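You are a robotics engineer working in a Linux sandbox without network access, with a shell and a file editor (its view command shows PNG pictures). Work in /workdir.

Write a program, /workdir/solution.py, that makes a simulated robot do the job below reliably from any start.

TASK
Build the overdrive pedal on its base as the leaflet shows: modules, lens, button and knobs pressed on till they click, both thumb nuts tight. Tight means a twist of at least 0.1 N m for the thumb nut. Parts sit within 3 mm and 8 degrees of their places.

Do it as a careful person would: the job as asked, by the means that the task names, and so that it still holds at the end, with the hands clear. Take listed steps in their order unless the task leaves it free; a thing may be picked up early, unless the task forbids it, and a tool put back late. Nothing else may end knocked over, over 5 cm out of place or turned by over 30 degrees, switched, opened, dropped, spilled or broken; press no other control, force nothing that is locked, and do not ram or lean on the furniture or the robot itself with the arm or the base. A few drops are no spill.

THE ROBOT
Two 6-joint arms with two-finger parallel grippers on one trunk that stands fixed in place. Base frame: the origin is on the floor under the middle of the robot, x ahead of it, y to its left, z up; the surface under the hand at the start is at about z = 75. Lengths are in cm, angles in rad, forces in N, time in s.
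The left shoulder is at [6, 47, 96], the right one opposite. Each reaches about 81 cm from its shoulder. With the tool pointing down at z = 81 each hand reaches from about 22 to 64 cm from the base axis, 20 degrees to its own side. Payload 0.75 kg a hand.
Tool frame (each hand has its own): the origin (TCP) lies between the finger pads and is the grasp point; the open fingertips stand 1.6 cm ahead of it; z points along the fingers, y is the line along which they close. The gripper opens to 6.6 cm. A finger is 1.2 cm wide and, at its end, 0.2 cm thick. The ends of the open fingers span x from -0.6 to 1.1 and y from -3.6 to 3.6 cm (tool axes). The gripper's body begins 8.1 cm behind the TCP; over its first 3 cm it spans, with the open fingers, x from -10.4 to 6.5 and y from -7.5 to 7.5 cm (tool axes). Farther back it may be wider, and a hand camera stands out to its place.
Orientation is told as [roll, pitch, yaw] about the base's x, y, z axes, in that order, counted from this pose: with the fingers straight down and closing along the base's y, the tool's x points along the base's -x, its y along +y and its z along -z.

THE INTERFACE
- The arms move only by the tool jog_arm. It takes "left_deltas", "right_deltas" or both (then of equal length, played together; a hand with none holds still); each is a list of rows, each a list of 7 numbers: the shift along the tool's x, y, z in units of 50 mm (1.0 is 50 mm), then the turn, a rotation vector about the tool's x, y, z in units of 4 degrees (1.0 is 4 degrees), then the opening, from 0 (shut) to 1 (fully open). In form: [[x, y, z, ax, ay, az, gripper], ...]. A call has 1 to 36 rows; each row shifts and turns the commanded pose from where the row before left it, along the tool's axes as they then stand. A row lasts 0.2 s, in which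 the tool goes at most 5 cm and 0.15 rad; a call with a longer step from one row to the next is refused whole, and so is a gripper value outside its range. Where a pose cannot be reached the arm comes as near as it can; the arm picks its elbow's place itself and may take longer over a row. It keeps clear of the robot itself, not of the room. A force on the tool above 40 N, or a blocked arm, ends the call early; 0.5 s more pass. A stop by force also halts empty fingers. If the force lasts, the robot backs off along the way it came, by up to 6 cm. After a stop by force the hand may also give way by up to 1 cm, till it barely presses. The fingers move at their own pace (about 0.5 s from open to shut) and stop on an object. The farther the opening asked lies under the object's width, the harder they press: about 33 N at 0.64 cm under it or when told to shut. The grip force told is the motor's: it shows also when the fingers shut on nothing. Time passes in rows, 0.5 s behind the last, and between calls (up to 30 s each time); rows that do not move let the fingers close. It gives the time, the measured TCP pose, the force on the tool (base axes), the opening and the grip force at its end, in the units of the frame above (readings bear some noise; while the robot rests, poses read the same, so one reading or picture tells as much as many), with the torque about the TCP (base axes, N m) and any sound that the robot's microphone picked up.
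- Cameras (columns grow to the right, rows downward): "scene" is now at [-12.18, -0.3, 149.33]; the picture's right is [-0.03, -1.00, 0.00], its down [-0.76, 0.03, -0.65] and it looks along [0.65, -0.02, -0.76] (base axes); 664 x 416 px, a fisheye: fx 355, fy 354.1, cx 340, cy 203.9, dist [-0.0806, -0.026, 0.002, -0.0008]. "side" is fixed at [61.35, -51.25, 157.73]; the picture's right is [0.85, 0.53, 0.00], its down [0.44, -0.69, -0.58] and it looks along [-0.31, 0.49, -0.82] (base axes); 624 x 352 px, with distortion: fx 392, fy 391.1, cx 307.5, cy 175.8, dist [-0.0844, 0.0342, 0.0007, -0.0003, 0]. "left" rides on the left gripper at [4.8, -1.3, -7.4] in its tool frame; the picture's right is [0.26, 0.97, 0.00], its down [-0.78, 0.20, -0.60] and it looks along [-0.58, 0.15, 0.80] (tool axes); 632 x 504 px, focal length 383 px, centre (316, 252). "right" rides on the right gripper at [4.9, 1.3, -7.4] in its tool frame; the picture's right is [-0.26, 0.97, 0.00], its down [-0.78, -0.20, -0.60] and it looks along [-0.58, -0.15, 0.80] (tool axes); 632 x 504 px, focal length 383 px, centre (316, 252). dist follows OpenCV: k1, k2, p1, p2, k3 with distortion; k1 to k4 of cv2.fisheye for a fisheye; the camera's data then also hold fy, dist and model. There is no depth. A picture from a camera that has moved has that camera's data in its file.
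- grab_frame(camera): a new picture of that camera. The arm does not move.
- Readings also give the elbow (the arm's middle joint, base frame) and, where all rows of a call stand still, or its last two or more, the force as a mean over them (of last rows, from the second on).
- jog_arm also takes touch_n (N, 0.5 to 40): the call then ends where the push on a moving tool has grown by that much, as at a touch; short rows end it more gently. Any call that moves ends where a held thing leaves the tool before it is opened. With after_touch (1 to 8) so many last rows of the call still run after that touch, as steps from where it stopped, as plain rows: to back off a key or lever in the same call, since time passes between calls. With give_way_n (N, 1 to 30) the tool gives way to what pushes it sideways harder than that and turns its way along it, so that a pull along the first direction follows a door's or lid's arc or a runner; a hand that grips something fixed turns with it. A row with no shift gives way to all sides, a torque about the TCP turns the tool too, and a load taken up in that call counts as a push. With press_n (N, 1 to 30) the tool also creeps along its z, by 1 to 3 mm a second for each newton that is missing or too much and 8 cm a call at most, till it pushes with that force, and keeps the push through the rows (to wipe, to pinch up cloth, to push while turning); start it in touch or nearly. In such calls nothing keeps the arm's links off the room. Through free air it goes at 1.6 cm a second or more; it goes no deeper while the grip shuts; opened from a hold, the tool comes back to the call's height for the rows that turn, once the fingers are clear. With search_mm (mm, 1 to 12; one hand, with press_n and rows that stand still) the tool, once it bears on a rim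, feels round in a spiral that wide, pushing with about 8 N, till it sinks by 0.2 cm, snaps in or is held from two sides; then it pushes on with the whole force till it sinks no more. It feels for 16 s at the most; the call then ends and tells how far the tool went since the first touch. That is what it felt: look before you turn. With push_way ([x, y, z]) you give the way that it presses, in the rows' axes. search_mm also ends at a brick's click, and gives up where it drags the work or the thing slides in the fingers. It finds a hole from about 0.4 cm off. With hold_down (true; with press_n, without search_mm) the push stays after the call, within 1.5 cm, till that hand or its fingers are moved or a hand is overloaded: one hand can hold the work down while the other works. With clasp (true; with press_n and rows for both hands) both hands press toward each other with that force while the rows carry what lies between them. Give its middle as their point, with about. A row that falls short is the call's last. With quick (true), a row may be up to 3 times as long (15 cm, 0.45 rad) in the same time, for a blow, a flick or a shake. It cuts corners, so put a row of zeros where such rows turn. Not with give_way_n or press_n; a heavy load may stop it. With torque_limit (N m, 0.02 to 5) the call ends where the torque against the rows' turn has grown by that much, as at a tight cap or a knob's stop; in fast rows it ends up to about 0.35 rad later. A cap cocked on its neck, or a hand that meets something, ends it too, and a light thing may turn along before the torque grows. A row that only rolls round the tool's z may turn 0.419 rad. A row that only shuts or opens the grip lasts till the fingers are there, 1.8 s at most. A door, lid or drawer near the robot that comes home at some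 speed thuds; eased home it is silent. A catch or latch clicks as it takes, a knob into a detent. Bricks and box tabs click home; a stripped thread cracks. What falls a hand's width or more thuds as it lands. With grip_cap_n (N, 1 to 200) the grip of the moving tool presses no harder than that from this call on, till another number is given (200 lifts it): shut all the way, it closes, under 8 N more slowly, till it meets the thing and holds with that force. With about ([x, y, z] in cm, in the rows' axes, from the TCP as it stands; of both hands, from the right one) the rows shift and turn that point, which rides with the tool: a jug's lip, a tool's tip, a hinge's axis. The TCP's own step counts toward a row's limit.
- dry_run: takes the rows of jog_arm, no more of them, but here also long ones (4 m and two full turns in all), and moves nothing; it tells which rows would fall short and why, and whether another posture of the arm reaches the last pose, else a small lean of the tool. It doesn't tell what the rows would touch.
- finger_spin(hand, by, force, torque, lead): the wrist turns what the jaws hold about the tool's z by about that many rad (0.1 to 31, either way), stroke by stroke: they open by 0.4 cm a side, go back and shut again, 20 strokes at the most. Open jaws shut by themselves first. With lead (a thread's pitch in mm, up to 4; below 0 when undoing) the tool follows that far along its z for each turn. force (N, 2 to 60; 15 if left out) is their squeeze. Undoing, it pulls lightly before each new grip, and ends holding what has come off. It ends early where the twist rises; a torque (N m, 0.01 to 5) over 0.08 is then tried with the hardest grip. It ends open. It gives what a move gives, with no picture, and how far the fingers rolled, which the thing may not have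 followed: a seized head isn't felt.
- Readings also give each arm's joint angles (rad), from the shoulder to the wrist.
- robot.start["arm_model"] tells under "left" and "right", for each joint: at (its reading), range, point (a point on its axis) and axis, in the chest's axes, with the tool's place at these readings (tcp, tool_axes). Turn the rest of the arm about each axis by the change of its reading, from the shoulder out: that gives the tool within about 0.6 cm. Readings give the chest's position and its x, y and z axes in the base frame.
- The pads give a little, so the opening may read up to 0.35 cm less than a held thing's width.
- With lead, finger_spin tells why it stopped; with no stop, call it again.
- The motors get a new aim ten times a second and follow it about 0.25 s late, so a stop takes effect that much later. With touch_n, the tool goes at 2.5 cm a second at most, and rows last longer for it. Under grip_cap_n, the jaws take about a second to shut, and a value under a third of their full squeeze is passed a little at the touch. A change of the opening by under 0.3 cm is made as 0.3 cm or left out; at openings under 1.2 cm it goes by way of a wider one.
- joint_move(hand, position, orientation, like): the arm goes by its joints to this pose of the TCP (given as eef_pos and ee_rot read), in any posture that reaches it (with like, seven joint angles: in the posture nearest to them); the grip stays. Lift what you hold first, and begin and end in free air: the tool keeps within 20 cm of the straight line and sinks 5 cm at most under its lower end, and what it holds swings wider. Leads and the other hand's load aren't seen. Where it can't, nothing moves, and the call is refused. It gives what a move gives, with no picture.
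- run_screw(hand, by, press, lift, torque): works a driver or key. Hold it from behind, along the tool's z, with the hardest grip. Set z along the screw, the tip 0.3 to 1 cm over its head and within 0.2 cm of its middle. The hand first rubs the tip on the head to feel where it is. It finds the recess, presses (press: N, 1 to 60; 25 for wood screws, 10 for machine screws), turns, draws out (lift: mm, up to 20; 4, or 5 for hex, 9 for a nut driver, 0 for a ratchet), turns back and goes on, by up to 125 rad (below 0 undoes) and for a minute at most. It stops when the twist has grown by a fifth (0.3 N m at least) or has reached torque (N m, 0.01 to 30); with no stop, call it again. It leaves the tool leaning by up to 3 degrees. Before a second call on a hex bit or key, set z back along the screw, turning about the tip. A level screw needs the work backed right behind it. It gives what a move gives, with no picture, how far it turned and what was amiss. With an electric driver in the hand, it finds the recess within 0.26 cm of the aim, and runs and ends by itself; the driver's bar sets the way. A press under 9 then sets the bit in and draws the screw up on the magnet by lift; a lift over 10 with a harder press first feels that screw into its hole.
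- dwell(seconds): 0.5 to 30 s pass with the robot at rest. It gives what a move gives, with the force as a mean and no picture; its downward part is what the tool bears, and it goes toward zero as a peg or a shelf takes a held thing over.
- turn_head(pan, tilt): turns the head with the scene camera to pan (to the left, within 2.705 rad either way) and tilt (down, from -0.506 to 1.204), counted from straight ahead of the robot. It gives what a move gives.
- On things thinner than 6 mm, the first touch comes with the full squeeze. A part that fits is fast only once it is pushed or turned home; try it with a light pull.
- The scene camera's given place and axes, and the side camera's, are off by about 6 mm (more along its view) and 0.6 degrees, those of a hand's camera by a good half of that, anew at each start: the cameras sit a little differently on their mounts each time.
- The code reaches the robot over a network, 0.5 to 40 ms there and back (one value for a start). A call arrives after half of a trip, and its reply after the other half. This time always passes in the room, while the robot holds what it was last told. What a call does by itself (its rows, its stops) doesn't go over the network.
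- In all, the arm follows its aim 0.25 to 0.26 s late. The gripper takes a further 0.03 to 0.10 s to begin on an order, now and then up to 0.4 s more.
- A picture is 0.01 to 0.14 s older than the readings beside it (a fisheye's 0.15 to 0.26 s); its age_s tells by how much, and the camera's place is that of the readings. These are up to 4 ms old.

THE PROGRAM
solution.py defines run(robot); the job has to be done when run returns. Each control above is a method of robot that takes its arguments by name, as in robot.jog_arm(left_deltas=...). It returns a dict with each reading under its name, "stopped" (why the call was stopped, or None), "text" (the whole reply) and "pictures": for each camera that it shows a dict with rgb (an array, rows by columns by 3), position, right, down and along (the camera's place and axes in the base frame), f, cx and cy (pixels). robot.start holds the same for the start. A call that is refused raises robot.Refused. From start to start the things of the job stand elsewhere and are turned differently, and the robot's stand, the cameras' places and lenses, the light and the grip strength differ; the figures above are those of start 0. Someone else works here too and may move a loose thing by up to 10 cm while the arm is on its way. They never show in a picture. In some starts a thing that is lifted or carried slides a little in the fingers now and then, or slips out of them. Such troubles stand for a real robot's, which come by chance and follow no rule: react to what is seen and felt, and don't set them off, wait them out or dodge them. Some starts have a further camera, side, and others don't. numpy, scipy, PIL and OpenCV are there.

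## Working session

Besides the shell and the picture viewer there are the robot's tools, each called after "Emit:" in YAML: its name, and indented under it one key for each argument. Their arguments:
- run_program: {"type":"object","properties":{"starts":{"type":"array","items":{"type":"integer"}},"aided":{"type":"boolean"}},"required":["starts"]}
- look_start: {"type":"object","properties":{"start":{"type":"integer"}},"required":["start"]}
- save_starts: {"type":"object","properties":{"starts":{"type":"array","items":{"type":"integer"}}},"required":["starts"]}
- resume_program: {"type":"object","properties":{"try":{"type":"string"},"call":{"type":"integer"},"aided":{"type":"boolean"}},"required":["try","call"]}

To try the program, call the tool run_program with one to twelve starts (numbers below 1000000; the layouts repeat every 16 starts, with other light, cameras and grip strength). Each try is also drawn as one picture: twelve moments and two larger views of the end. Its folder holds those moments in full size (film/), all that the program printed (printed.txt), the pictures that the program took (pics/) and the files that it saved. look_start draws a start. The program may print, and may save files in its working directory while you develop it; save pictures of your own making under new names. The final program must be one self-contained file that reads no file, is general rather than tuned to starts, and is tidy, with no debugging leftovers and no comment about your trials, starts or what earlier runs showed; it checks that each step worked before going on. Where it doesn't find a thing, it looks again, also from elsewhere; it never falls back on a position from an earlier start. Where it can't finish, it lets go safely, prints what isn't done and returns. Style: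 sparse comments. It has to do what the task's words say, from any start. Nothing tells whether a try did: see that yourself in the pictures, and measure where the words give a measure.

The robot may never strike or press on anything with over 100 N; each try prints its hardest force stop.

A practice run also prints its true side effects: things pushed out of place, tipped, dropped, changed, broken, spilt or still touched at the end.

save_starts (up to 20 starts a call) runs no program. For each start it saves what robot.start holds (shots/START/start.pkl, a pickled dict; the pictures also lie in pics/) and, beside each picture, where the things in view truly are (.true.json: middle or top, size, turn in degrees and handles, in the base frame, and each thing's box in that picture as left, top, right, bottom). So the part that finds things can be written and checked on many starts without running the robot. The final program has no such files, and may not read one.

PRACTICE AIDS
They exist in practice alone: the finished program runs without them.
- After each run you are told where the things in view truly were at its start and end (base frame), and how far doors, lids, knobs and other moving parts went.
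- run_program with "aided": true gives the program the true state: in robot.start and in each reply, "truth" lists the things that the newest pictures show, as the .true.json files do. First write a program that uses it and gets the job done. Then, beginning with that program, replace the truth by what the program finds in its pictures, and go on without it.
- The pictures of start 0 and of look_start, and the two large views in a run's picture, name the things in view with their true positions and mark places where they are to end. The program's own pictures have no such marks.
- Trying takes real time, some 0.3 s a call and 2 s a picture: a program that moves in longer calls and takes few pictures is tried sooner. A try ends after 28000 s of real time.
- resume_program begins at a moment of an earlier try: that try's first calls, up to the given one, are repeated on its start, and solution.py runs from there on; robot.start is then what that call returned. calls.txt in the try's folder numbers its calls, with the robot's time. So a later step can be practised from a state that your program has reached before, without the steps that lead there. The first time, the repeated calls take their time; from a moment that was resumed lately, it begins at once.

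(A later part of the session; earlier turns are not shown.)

```bash
cd /workdir; W=170 dev/L 033 | grep -v "stopped in row\|sight\|gauge\|at grip\|gripped"
```

```text
/workdir/runs/033_start0
[0 c916 p0] move lens right final 0.9 (41.7,-19.2) yaw 48 pitch 15 st 40.2 -> (42.1,1.5) yaw 90 pitch 15 st 56.7 w 1.2 open 2.4 hold [0.36 0. 1.42] ('T', [42.5, -19.1, 
[25 c929 p3] watcher at [43.46 15.92 90.21] -95.0 35.0 1.94
[27 c931 p5] locate [0.61 0.67] [26. 16.] 0.84 [181. 303.] moved [-1.09 -1.63 0.01] hold [ 0.52 0.11 -1.32 -0. -0.63 0. ]
[27 c931 p5] near [-0.28 -3.96 15.24 -0.43 -0.44 -0.2 ] ('T', [42.7, 1.3, 82.4], 18.0, 1)
[31 c934 p7] locate [0.6 0.64] [27. 12.] 0.7 [176. 289.] moved [0.7 0.31 1.69] hold [ 0.06 0.02 -0.08 0. -0.06 0. ]
[35 c938 p9] locate [0.61 0.63] [27. 13.] 0.85 [176. 285.] moved [ 0.08 -0.25 -0.32] hold [ 0.04 0.01 -0.02 -0. -0.1 0. ]
[35 c938 p9] above [ 2.23 -1.43 2.55 -0.42 -0.48 -0.23] ('T', [43.0, 1.5, 82.1], 18.0, 1) [ -0.84 -7.44 4.93 -13.84 -0.83 15.11] [ 5.69 14.64 6.7 3.2 1.58 
[45 c941 p11] locate [0.63 0.71] [27. 13.] 0.84 [164. 266.] moved [-0.23 -0.13 0.34] hold [ 0.06 -0.01 0.01 -0. -0.14 0. ]
[45 c941 p11] PECK [0. 0.] [ 1.21 -1.13 0. -0.23 -0.19 -0.41] ('T', [42.9, 1.6, 81.5], 18.0, 1) [-0.6 -2.3 8.2]
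[53 c946 p13] locate [0.62 0.66] [27. 13.] 0.83 [168. 278.] moved [0.47 0.28 0.97] hold [-0.05 0. 0.03 -0. -0.12 0. ]
[53 c946 p13] above [ 0.93 -1.77 -0.65 -0.36 -0.17 -0.17] ('T', [42.8, 1.5, 81.8], 18.0, 1) [ -0.84 -7.01 5.13 -10.64 -0.08 12.3 ] [ 5.69 14.38 6.68 3.2 1. 
[63 c949 p15] locate [0.64 0.68] [27. 12.] 0.84 [164. 260.] moved [-0.28 -0.31 0.29] hold [ 0.11 0.01 -0.06 -0. -0.1 0. ]
[63 c949 p15] PECK [0. 0.] [ 1.23 -0.85 -0.07 -0.03 -0.23 -0.3 ] ('T', [42.9, 1.6, 81.5], 18.0, 1) [-0.5 -1.1 9.2]
[72 c954 p17] locate [0.59 0.69] [28. 13.] 0.83 [171. 277.] moved [0.56 0.14 0.42] hold [-0.07 0.01 -0.02 0. -0.12 -0. ]
[72 c954 p17] above [ 0.34 -1.93 1.09 -0.53 0.01 -0.17] ('T', [42.8, 1.5, 81.9], 18.0, 1) [-1.21 -7.03 7.94 -7.44 -3.28 9.1 ] [ 5.7 14.39 6.57 3.2 1.96 4.8 ]
[83 c957 p19] locate [0.65 0.67] [28. 13.] 0.84 [162. 260.] moved [-0.18 -0.44 0.22] hold [-0.01 -0.01 -0.02 -0. -0.08 0. ]
[83 c957 p19] PECK [0. 0.] [ 1.82 -0.18 0.02 -0.03 -0.31 -0.22] ('T', [42.9, 1.7, 81.5], 18.0, 1) [ 0.6 -1. 8.6]
[91 c962 p21] locate [0.62 0.72] [27. 13.] 0.83 [167. 270.] moved [0.18 0.73 0.96] hold [ 0.01 0. 0.05 -0. -0.12 0. ]
[91 c962 p21] above [ 1.05 0.15 -0.55 0.2 -0.26 -0.06] ('T', [43.0, 1.8, 81.8], 18.0, 1) [-1.24 -6.88 7.39 -6.11 -0.59 8.5 ] [ 5.71 14.25 6.73 3.2 1.81 4.8 ]
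[99 c965 p23] locate [0.64 0.68] [28. 12.] 0.83 [162. 258.] moved [-0.09 -0.39 0.14] hold [ 0.01 -0. -0.08 -0. -0.11 0. ]
[99 c965 p23] PECK [0.8 0. ] [ 1.08 -1.28 0.06 -0.29 0.19 -0.02] ('T', [42.9, 1.6, 81.5], 18.0, 1) [-3.1 -5. 6.2]
[107 c970 p25] locate [0.62 0.69] [28. 12.] 0.85 [167. 268.] moved [ 0.05 -0.13 -0.06] hold [-0. -0. 0.02 0. -0.12 -0. ]
[107 c970 p25] above [ 0.61 -0.99 -0.43 -0.16 0.25 -0.15] ('T', [42.8, 1.7, 81.8], 18.0, 1) [-0.12 -9.14 10.59 -5.78 -3.79 7.68] [ 6.05 14.93 7.69 3.2 2.77 4.8 
[117 c973 p27] locate [0.65 0.7 ] [27. 13.] 0.85 [161. 247.] moved [-0.2 0.34 -0.02] hold [-0.05 0.01 0.1 0. -0.09 -0. ]
[117 c973 p27] PECK [0. 0.8] [-0.25 -0.18 -4.34 -0.15 -0.19 -0.07] ('T', [42.7, 1.7, 81.1], 18.0, 1) [ 0.3 -0.1 1.7]
[120 c975 p29] locate [0.65 0.66] [27. 12.] 0.85 [163. 247.] moved [-0.03 0.09 -0.15] hold [-0.02 0. 0.05 -0. -0.1 0. ]
[120 c975 p29] down [-0.28 -0.09 1.61 -0.04 -0.2 -0.05] ('T', [42.7, 1.7, 81.1], 18.0, 1) [ 0.3 -0.1 1.7]
[127 c976 p29] push 7.78 [-0.62 -0.25 -0.78 -0.2 -0.16 0.08] [0.9 2.5 5.2] False False
[132 c977 p29] < jog_arm {} None heard: snap
[132 c977 p29] push 15.56 [-0.31 0.31 -1.97 -0.26 -0.45 0.12] [ 0.7 1.7 17. ] False True
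[139 c981 p30] DONE lens ('T', [42.7, 1.7, 80.9], 18.0, 0)
[139 c981 p30] CHECKPOINT 14 call 981
[139 c981 p30] move knob right final 3.56 (48.6,-10.7) yaw 58 pitch 30 st 46.5 -> (42.0,11.1) yaw 60 pitch 30 st 58.5 w 1.68 open 2.9 hold [0.41 0. 1.34] ('T', [49.5, -
[171 c998 p33] watcher at [48.03 19.57 88.73] -125.0 35.0 3.24
[173 c1000 p35] locate [0.54 0.59] [76. 50.] 0.76 [209. 541.] moved [0.73 0.64 2.9 ] hold [-0.03 -0.09 0.21 -0.09 0.03 0.06]
[173 c1000 p35] REGAUGE knob 0.69 [ 0. -0. 0.6 -0. -0. 0. ] ('T', [42.6, 11.7, 84.6], 161.0, 2)
[173 c1000 p35] locate [0.54 0.6 ] [75. 51.] 0.76 [209. 541.] moved [-0.13 -0.22 0.5 ] hold [-0.04 -0.02 -0.53 -0.14 -0.06 0.08]
[173 c1000 p35] near [-1.9 1.76 32.98 0.41 -0.41 0.26] ('T', [42.6, 11.7, 84.6], 161.0, 2)
[181 c1003 p37] locate [0.53 0.48] [77. 53.] 0.67 [181. 498.] moved [-0.7 -0.31 -1.36] hold [-0. 0.04 -0.02 -0.02 0.05 0.01]
[181 c1003 p37] REGAUGE knob 0.61 [-0. 0. 0. 0. -0. -0.] ('T', [43.0, 11.4, 82.6], 161.0, 1)
[181 c1003 p37] locate [0.5 0.6] [74. 56.] 0.73 [176. 499.] moved [ 0.5 -0.56 -0.58] hold [-0.18 -0.12 0.31 -0.01 -0.12 0.01]
[194 c1008 p39] locate [0.5 0.61] [75. 53.] 0.75 [177. 498.] moved [-0.29 0.32 0.33] hold [ 0.01 0.03 0.01 -0. -0.01 0. ]
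[194 c1008 p39] REGAUGE knob 0.64 [-0. 0. 0. -0. -0. 0.] ('T', [43.0, 11.4, 82.6], 161.0, 1)
[194 c1008 p39] locate [0.5 0.6] [74. 53.] 0.75 [177. 498.] moved [-0.04 0.01 0.03] hold [-0.02 0.01 0.03 -0.06 0.07 0.03]
[194 c1008 p39] above [ 1.42 -1.13 -2.24 -0.35 -0.21 -0.09] ('T', [43.0, 11.4, 82.6], 161.0, 1) [ -0.15 -9.01 6.35 -10.07 -7.6 11.71] [ 5.67 15. 7.42 3.2 2
[205 c1011 p41] locate [0.52 0.6 ] [75. 53.] 0.75 [180. 496.] moved [ 0.12 -0.56 0.54] hold [ 0.08 -0.01 -0.16 -0. 0.01 0. ]
[205 c1011 p41] REGAUGE knob 0.65 [-0. 0. -0. -0. -0. -0.] ('T', [43.1, 11.7, 82.6], 161.0, 2)
[205 c1011 p41] locate [0.53 0.6 ] [74. 53.] 0.75 [180. 496.] moved [-0.02 -0.07 0.05] hold [ 0.01 -0.02 -0.05 0.03 0.23 -0.02]
[205 c1011 p41] PECK [0. 0.] [ 2.12 1.7 1.28 0.15 -0.43 0.04] ('T', [43.1, 11.7, 82.6], 161.0, 2) [0.3 0.5 6.6]
[216 c1016 p43] locate [0.53 0.57] [75. 51.] 0.75 [189. 507.] moved [0.07 0.44 0.62] hold [ 0. 0.03 0.03 -0. -0.06 0. ]
[216 c1016 p43] REGAUGE knob 0.64 [-0. -0. -0. -0. 0. -0.] ('T', [42.9, 11.6, 82.9], 161.0, 2)
[216 c1016 p43] locate [0.52 0.58] [75. 52.] 0.75 [189. 507.] moved [ 0.01 0.05 -0. ] hold [-0.03 0.01 0.03 -0.04 -0.12 0.03]
[216 c1016 p43] above [ 0.74 0.33 0.6 0.07 -0.15 -0.04] ('T', [42.9, 11.6, 82.9], 161.0, 2) [ -0.15 -11.23 9.55 -8.23 -10.25 11.67] [ 5.67 15.66 8.38 3.2 3
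[227 c1019 p45] locate [0.5 0.58] [75. 53.] 0.74 [175. 504.] moved [ 0.06 -0.14 0.25] hold [-0.02 -0.01 0.06 -0. -0.02 0. ]
[227 c1019 p45] REGAUGE knob 0.65 [ 0. -0. 0. -0. -0. 0.] ('T', [42.9, 11.6, 82.6], 161.0, 2)
[228 c1019 p45] locate [0.47 0.61] [73. 54.] 0.74 [175. 504.] moved [ 0.26 0.22 -0.14] hold [-0.21 -0.11 0.28 0.06 -0.01 -0.03]
[228 c1019 p45] PECK [0. 0.] [ 0.95 0.66 1.02 0.29 -0.67 -0.07] ('T', [42.9, 11.6, 82.6], 161.0, 2) [-3.5 -4.7 6.4]
[238 c1023 p47] locate [0.49 0.59] [73. 52.] 0.74 [182. 510.] moved [0.01 0.09 0.45] hold [ 0.06 0.03 -0.07 -0. -0.02 0. ]
[238 c1023 p47] REGAUGE knob 0.65 [ 0. 0. -0. 0. -0. 0.] ('T', [42.9, 11.5, 82.8], 161.0, 2)
[238 c1023 p47] locate [0.51 0.58] [73. 52.] 0.74 [182. 510.] moved [-0.11 -0.06 0.02] hold [ 0.09 0.07 -0.11 -0.11 0.09 0.06]
[238 c1023 p47] above [ 0.14 -0.62 -0.42 -0.08 -0.3 -0.04] ('T', [42.9, 11.5, 82.8], 161.0, 2) [ -0.63 -10.56 7.95 -6.63 -8.65 10.51] [ 5.81 15.86 8.86 3.2 3
[248 c1026 p49] locate [0.5 0.57] [75. 52.] 0.74 [175. 503.] moved [-0.21 -0.06 0.18] hold [ 0.03 -0.01 -0.06 0. -0.01 -0. ]
[248 c1026 p49] REGAUGE knob 0.65 [-0. -0. -0. -0. 0. 0.] ('T', [43.0, 11.7, 82.6], 161.0, 2)
[249 c1026 p49] locate [0.5 0.59] [74. 53.] 0.74 [175. 503.] moved [ 0.07 0.01 -0. ] hold [-0.05 -0.05 0.03 0.09 0.07 -0.05]
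[249 c1026 p49] PECK [0. 0.] [ 1.08 1.2 1.14 0.46 -0.51 0.08] ('T', [43.0, 11.7, 82.6], 161.0, 2) [-1. -1.4 6.4]
[257 c1030 p51] locate [0.51 0.58] [74. 52.] 0.74 [183. 507.] moved [ 0.01 -0.2 0.24] hold [ 0.03 0.02 -0.04 -0. -0.09 0. ]
[257 c1030 p51] REGAUGE knob 0.66 [ 0. -0. 0. 0. -0. 0.] ('T', [43.0, 11.5, 82.7], 161.0, 2)
[258 c1030 p51] locate [0.5 0.59] [74. 52.] 0.74 [183. 506.] moved [0.01 0.01 0. ] hold [-0.02 0.01 -0.01 -0.03 -0.22 0.02]
[258 c1030 p51] above [ 0.29 -0.28 -0.91 0.4 -0.53 -0.03] ('T', [43.0, 11.5, 82.7], 161.0, 2) [-0.94 -9.74 6.35 -5.03 -7.05 9.63] [ 5.9 16.11 9.34 3.2 3.2 4
[268 c1033 p53] locate [0.51 0.64] [75. 52.] 0.74 [174. 497.] moved [-0.37 -0.04 0.46] hold [ 0.13 0.05 -0.1 -0. -0.04 0. ]
[268 c1033 p53] REGAUGE knob 0.64 [-0. 0. -0. -0. -0. -0.] ('T', [43.0, 11.6, 82.6], 161.0, 2)
[269 c1033 p53] locate [0.53 0.63] [74. 51.] 0.74 [173. 498.] moved [-0.12 -0.06 0.06] hold [ 0.04 0.05 -0.08 -0.07 0.22 0.04]
[269 c1033 p53] PECK [0.8 0. ] [ 1.43 0.69 1.13 0.3 -0.1 -0.07] ('T', [43.0, 11.6, 82.6], 161.0, 2) [-2.7 -3.1 6.6]
[280 c1038 p55] locate [0.51 0.61] [75. 52.] 0.74 [177. 507.] moved [-0.15 -0.23 -0.63] hold [-0.01 -0.01 -0.01 -0. -0. 0. ]
[280 c1038 p55] REGAUGE knob 0.66 [-0. -0. -0. 0. -0. -0.] ('T', [42.9, 11.5, 82.7], 161.0, 1)
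[280 c1038 p55] locate [0.51 0.63] [74. 53.] 0.74 [177. 507.] moved [ 0.11 0.01 -0.06] hold [-0.04 -0.08 0.06 -0.06 -0.29 0.03]
[280 c1038 p55] above [ 0.38 -1.57 -1.36 -0.1 0.16 -0.15] ('T', [42.9, 11.5, 82.7], 161.0, 1) [ -0.15 -10.55 7.43 -4.27 -8.33 8.97] [ 6.14 16.16 9.51 3.14 2
[291 c1041 p57] locate [0.52 0.6 ] [74. 51.] 0.75 [180. 499.] moved [-0.04 0.13 0.77] hold [ 0.01 0.05 0. -0. 0.04 0. ]
[291 c1041 p57] REGAUGE knob 0.64 [-0. 0. 0. -0. -0. -0.] ('T', [43.0, 11.8, 82.6], 161.0, 2)
[291 c1041 p57] locate [0.53 0.58] [75. 52.] 0.75 [180. 499.] moved [-0.07 -0. 0.03] hold [-0. 0.04 0.02 -0.03 0.31 0.02]
[291 c1041 p57] PECK [0. 0.8] [ 1.24 1.69 1.17 0.4 -0.46 0.08] ('T', [43.0, 11.8, 82.6], 161.0, 2) [-0.5 -1.8 8.7]
[302 c1046 p59] locate [0.52 0.58] [76. 51.] 0.74 [177. 512.] moved [0.09 0.28 0.55] hold [ 0.02 0.02 0.03 -0.01 -0.03 0. ]
[302 c1046 p59] REGAUGE knob 0.67 [-0. 0. -0. 0. 0. -0.] ('T', [42.8, 11.5, 82.7], 161.0, 2)
[302 c1046 p59] locate [0.52 0.58] [77. 52.] 0.74 [177. 512.] moved [ 0.07 0.06 -0.06] hold [-0.02 0. 0.06 -0.11 -0.06 0.07]
[302 c1046 p59] above [-0.12 -0.57 -1.39 0.24 0.03 -0.04] ('T', [42.8, 11.5, 82.7], 161.0, 2) [-0.15 -8.84 4.23 -4.27 -5.13 8.44] [ 6.14 16.11 9.51 3.14 2.72 4
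[310 c1049 p61] locate [0.55 0.59] [77. 51.] 0.73 [166. 493.] moved [-0.34 -0.08 -0.18] hold [-0.02 -0.02 -0.12 0. 0.01 -0. ]
[310 c1049 p61] PECK [-0.8 0. ] [-1.13 -0.94 -6.95 -0.26 0.03 -0.12] ('T', [42.8, 11.5, 81.8], 161.0, 2) [-1.4 -0.5 0.9]
[317 c1050 p61] lower [-0.86 -0.19 2.89 -0.12 0.14 0.08] [ -7. -11.2 4.5]
[322 c1051 p61] lower [-0.88 0.01 2.26 -0.09 -0.03 0.09] [-3.6 -3.4 8.8]
[328 c1052 p61] lower [-1.22 0.24 2.29 0.07 0.26 -0.04] [-4.6 -6.4 5.2]
[329 c1054 p63] locate [0.56 0.59] [77. 53.] 0.73 [166. 487.] moved [ 0.68 -0.85 0.36] hold [ 0.07 0.02 -0.14 0. 0.03 -0. ]
[329 c1054 p63] down [-0.53 -0.61 2.65 -0.02 0.18 -0.01] ('T', [42.8, 11.6, 81.5], 161.0, 2) [-4.6 -6.4 5.2]
[335 c1055 p63] push 7.78 [ 0.46 -0.03 0.34 0.12 0.08 -0.04] [-1.2 -2.4 9. ] False False
[340 c1056 p63] push 15.56 [ 0.41 -0.12 -0.19 0.12 0.08 -0.04] [ 2.3 3.5 19.4] False False
[344 c1057 p63] < jog_arm {} None heard: snap
[344 c1057 p63] push 19.91 [-0.23 0.21 -1.18 0.16 -0.01 0.01] [ 1.4 2.1 25.6] False True
[351 c1061 p64] DONE knob ('T', [42.8, 11.6, 81.4], 161.0, 0)
[351 c1061 p64] CHECKPOINT 15 call 1061
[351 c1061 p64] move knob right final 2.18 (47.7,-15.9) yaw 41 pitch 23 st 44.3 -> (42.1,7.9) yaw 60 pitch 23 st 58.3 w 1.68 open 2.9 hold [0.4 0. 1.3] ('T', [48.5, -15.
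[379 c1078 p67] watcher at [50.49 19.72 91.23] -125.0 35.0 2.49
[381 c1080 p69] locate [0.6 0.63] [92. 44.] 0.73 [253. 542.] moved [ 0.58 -0.93 0.35] hold [-0.2 -0.04 0.41 -0.06 0.45 0.03]
[381 c1080 p69] near [ 0.38 -2.53 22.82 -0.98 -0.08 -0.34] ('T', [42.9, 7.9, 83.6], 107.0, 1)
[384 c1083 p71] locate [0.61 0.62] [92. 40.] 0.74 [214. 516.] moved [-0.45 -0.1 0.05] hold [-0.02 -0.01 0.05 -0. 0.11 0. ]
[389 c1087 p73] locate [0.61 0.63] [92. 41.] 0.73 [239. 522.] moved [0.15 0.36 1. ] hold [ 0.02 0. -0.03 -0.01 0.05 0. ]
[389 c1087 p73] above [ 1.86 -0.06 1.48 -0.06 -0.4 -0.23] ('T', [43.0, 8.2, 83.0], 107.0, 2) [ -1.13 -6.24 -1.81 -13.28 -0.43 13.43] [ 5.78 15.27 8.48 3.2 1.
[399 c1090 p75] locate [0.63 0.62] [91. 40.] 0.74 [225. 511.] moved [-0.25 -0.1 0.68] hold [ 0.13 0.05 -0.26 -0.01 0.02 0. ]
[399 c1090 p75] PECK [0. 0.] [ 2.37 0.17 0.86 0.11 -0.62 -0.25] ('T', [43.1, 8.2, 82.6], 107.0, 2) [ 0.1 -1.1 8.6]
[407 c1095 p77] locate [0.62 0.62] [92. 41.] 0.74 [237. 523.] moved [-0.01 0.57 0.43] hold [-0.06 -0.02 0.14 -0.01 0.07 0. ]
[407 c1095 p77] above [ 2.05 0.44 0.97 0.08 -0.43 -0.34] ('T', [43.0, 8.2, 82.9], 107.0, 2) [ -1.13 -6.15 -2.83 -10.08 0.87 10.23] [ 5.78 15.24 8.36 3.2 1.
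[418 c1098 p79] locate [0.63 0.63] [92. 42.] 0.74 [222. 512.] moved [-0.52 -0.65 0.03] hold [ 0.06 0.02 -0.19 -0.01 0.05 0. ]
[418 c1098 p79] PECK [0. 0.] [ 1.63 -0.81 1.05 -0.04 -0.33 -0.29] ('T', [43.0, 8.1, 82.6], 107.0, 2) [-1.4 -0.9 7.4]
[425 c1103 p81] locate [0.63 0.66] [92. 41.] 0.74 [240. 526.] moved [0.19 0.26 0.24] hold [-0.11 -0.04 0.26 -0.02 0.13 0.01]
[425 c1103 p81] above [ 2.16 1.15 1.16 0.22 -0.2 -0.36] ('T', [43.1, 8.3, 83.0], 107.0, 2) [-0.92 -5.22 -3.42 -8.74 0.76 9.18] [ 5.84 14.78 7.58 3.2 1.82 4.
[433 c1106 p83] locate [0.62 0.61] [92. 41.] 0.74 [187. 510.] moved [-0.02 -0.1 0.09] hold [ 0.04 0.01 -0.12 -0.01 0.04 0. ]
[433 c1106 p83] PECK [0. 0.] [-0.71 -0.84 -3.71 -0.01 -0.04 -0.27] ('T', [42.8, 8.1, 82.1], 107.0, 2) [ 0.2 -1.4 1.4]
[440 c1107 p83] lower [ 0.05 -0.7 2.33 -0.26 0.1 -0.08] [-1.9 -3.1 1.7]
[444 c1108 p83] lower [-0.45 -0.54 1.98 0.14 -0.15 -0.03] [0. 0.1 5.4]
[446 c1110 p85] locate [0.63 0.61] [92. 39.] 0.75 [190. 497.] moved [0.26 0.3 0.53] hold [-0.01 -0. 0.04 -0.01 0.07 0.01]
[446 c1110 p85] down [-0.19 -0.24 2.5 0.18 -0.14 -0.04] ('T', [42.8, 8.2, 81.5], 107.0, 2) [0. 0.1 5.4]
[452 c1111 p85] push 7.78 [-0.43 -0.48 -0.65 -0.22 -0.3 0.18] [-0.4 -0.1 7. ] False False
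[456 c1112 p85] < jog_arm {} None heard: snap
[456 c1112 p85] push 15.56 [-0.55 -0.07 -1.18 -0.3 -0.58 0.23] [ 3.1 6.5 16.6] False True
[462 c1116 p86] DONE knob ('T', [42.8, 8.1, 81.4], 107.0, 0)
[462 c1116 p86] CHECKPOINT 16 call 1116
[462 c1116 p86] move knob right final 1.3 (52.8,-25.0) yaw -3 pitch 15 st 47.2 -> (42.2,4.6) yaw 60 pitch 15 st 58.2 w 1.68 open 2.9 hold [0.39 0. 1.26] ('T', [53.5, -2
[494 c1133 p89] watcher at [50.47 16.32 91.23] -125.0 35.0 2.24
[495 c1135 p91] locate [0.63 0.69] [100. 40.] 0.73 [281. 556.] moved [-0.33 -0.33 1.35] hold [ 0.05 0.02 -0.13 -0.11 0.3 0.03]
[495 c1135 p91] near [-1.09 -1.69 26.96 -0.81 -0.04 0.22] ('T', [42.7, 4.6, 84.0], 166.0, 2)
[501 c1138 p93] locate [0.64 0.61] [100. 39.] 0.7 [224. 518.] moved [ 0.03 -0.17 -0.04] hold [ 0.06 0.02 -0.15 -0. -0.06 0. ]
[509 c1143 p95] locate [0.63 0.66] [100. 38.] 0.73 [259. 531.] moved [-0.8 0.42 -0.17] hold [-0.05 -0.01 0.1 -0.01 0. 0. ]
[509 c1143 p95] above [ 0.96 -1.38 2.77 -0.4 -0.26 -0.18] ('T', [42.9, 4.6, 83.2], 166.0, 2) [ -2.11 -4.36 -3.3 -12.02 2.05 8.72] [ 5.59 13.72 7.29 3.2 1.
[517 c1146 p97] locate [0.63 0.6 ] [100. 38.] 0.73 [224. 514.] moved [-0.07 -0.43 0.62] hold [ 0. 0.01 -0.03 -0.01 -0. 0. ]
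[517 c1146 p97] PECK [0. 0.] [ 1.22 -1.69 0.44 -0.41 -0.14 -0.18] ('T', [42.9, 4.6, 82.6], 166.0, 2) [-3. -2.8 7.7]
[525 c1151 p99] locate [0.63 0.66] [99. 38.] 0.74 [235. 526.] moved [0.16 0.44 0.27] hold [-0.04 -0.03 0.11 -0.01 0.03 0. ]
[525 c1151 p99] above [-0.17 -1.39 0.06 -0.34 0.04 0.21] ('T', [42.8, 4.6, 82.9], 166.0, 2) [ -1.7 -2.71 -5.16 -10.11 2.31 7.82] [ 5.71 14.21 7.85 3.2 1.
[534 c1154 p101] locate [0.63 0.56] [100. 37.] 0.73 [220. 514.] moved [-0.03 -0.21 0.25] hold [ 0.09 0.03 -0.23 -0.01 -0.08 0. ]
[534 c1154 p101] PECK [0. 0.] [-0.65 -0.85 -3.16 -0.08 -0.08 -0.42] ('T', [42.8, 4.7, 82.2], 166.0, 2) [1. 0.2 0.9]
[541 c1155 p101] lower [-0.05 -0.16 2.72 -0.03 -0.16 -0.14] [-1.8 -2.6 0.8]
[545 c1156 p101] lower [-0.13 -0.07 2.62 -0.02 -0.15 -0.11] [-4.1 -6.5 2.5]
[549 c1157 p101] lower [-0.13 0.09 2.37 -0.04 -0.13 -0.11] [-5.6 -6.2 3.5]
[550 c1159 p103] locate [0.64 0.57] [100. 36.] 0.72 [209. 501.] moved [-0.01 -0.33 0.11] hold [ 0.01 0. -0.03 -0.01 -0.02 0. ]
[550 c1159 p103] down [-0.15 -0.23 2.48 -0.03 -0.11 -0.14] ('T', [42.8, 4.8, 81.6], 166.0, 2) [-5.6 -6.2 3.5]
[556 c1160 p103] push 7.78 [ 0.11 -0.27 -0.66 -0.16 -0.09 0.03] [0.4 2.4 9.8] False False
[560 c1161 p103] < jog_arm {} None heard: snap
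[560 c1161 p103] push 15.56 [-0.31 0.06 -1.43 -0.2 -0.26 0.16] [ 3. 5.1 16.9] False True
[567 c1165 p104] DONE knob ('T', [42.8, 4.7, 81.4], 166.0, 0)
[567 c1165 p104] CHECKPOINT 17 call 1165
```

```bash
cd /workdir; ls; ls dev dev/src; wc -l dev/src/*.py
```

```text
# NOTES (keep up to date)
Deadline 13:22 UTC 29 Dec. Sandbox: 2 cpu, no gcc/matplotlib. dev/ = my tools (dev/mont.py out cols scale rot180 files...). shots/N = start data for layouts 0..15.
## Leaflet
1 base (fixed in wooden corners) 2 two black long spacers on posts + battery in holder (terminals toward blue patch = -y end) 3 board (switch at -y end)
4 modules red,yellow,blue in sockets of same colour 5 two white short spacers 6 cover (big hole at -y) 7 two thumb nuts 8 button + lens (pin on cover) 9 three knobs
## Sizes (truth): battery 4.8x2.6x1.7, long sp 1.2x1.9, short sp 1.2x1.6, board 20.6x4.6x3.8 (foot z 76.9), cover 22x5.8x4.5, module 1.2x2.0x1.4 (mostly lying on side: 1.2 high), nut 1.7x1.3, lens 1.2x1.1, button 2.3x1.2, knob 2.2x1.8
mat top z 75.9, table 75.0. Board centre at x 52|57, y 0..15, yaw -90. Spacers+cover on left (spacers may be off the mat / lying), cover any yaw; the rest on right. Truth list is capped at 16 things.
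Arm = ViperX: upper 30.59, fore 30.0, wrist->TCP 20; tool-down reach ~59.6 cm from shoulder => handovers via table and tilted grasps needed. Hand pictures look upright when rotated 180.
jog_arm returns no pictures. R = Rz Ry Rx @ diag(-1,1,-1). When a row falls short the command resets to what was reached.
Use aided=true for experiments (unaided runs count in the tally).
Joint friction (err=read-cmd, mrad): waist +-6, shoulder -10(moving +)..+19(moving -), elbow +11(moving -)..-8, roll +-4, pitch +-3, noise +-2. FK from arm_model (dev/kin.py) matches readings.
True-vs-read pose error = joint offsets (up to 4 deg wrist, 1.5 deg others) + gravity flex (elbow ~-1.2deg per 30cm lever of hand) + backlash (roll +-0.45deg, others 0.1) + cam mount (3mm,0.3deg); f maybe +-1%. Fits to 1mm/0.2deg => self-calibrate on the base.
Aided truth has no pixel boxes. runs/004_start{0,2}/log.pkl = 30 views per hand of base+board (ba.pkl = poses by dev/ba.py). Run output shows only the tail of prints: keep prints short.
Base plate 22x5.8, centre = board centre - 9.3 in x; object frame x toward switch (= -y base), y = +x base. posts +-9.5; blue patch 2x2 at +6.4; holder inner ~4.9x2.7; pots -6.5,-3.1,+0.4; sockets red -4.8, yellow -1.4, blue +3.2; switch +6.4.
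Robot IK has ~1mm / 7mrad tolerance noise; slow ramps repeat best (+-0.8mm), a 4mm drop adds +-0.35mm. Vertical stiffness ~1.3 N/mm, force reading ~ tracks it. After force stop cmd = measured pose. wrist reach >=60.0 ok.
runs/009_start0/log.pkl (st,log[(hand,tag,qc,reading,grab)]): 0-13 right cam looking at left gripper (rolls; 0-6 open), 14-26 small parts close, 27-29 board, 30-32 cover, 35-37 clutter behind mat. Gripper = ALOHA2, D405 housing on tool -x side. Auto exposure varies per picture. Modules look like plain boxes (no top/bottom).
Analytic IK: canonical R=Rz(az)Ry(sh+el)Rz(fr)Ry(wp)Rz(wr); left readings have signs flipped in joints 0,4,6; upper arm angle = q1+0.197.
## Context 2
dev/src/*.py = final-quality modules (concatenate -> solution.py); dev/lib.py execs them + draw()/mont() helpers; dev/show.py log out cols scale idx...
Finger inner faces recede ~4.5 deg toward the root: a held part >=1.2 wide is still visible through the slit from the own camera. Idle hand can act as "watcher" (board, cover).
__pycache__
dev
pics
runs
shots
solution.py
start0
t1.py
dev:
L
an1.py
an2.py
an3.py
ba.py
base0.py
base1.py
big.pkl
devhead.py
dimfit.py
fit_base.py
fit_big.py
fit_board.py
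fit_cover.py
fit_finger.py
fit_small.py
go.sh
kfit.py
kfit2.py
kfit3.py
kin.py
lib.py
mk.sh
mont.py
ortho.py
poses.pkl
shots.py
show.py
src
src_ctx5
t_crop.py
t_find.py
t_plan.py
t_scene.py
t_sweep.py
v.py
vote.py
x1.py
x2.py
x3.py
x4.py
x5.py
x_survey.py

dev/src:
a_geom.py
b_parts.py
c_vision.py
d_arm.py
e_bench.py
f_find.py
g_plan.py
h_work.py
i_build.py
   229 dev/src/a_geom.py
   154 dev/src/b_parts.py
   291 dev/src/c_vision.py
   262 dev/src/d_arm.py
   285 dev/src/e_bench.py
   194 dev/src/f_find.py
   140 dev/src/g_plan.py
   122 dev/src/h_work.py
   285 dev/src/i_build.py
  1962 total
```

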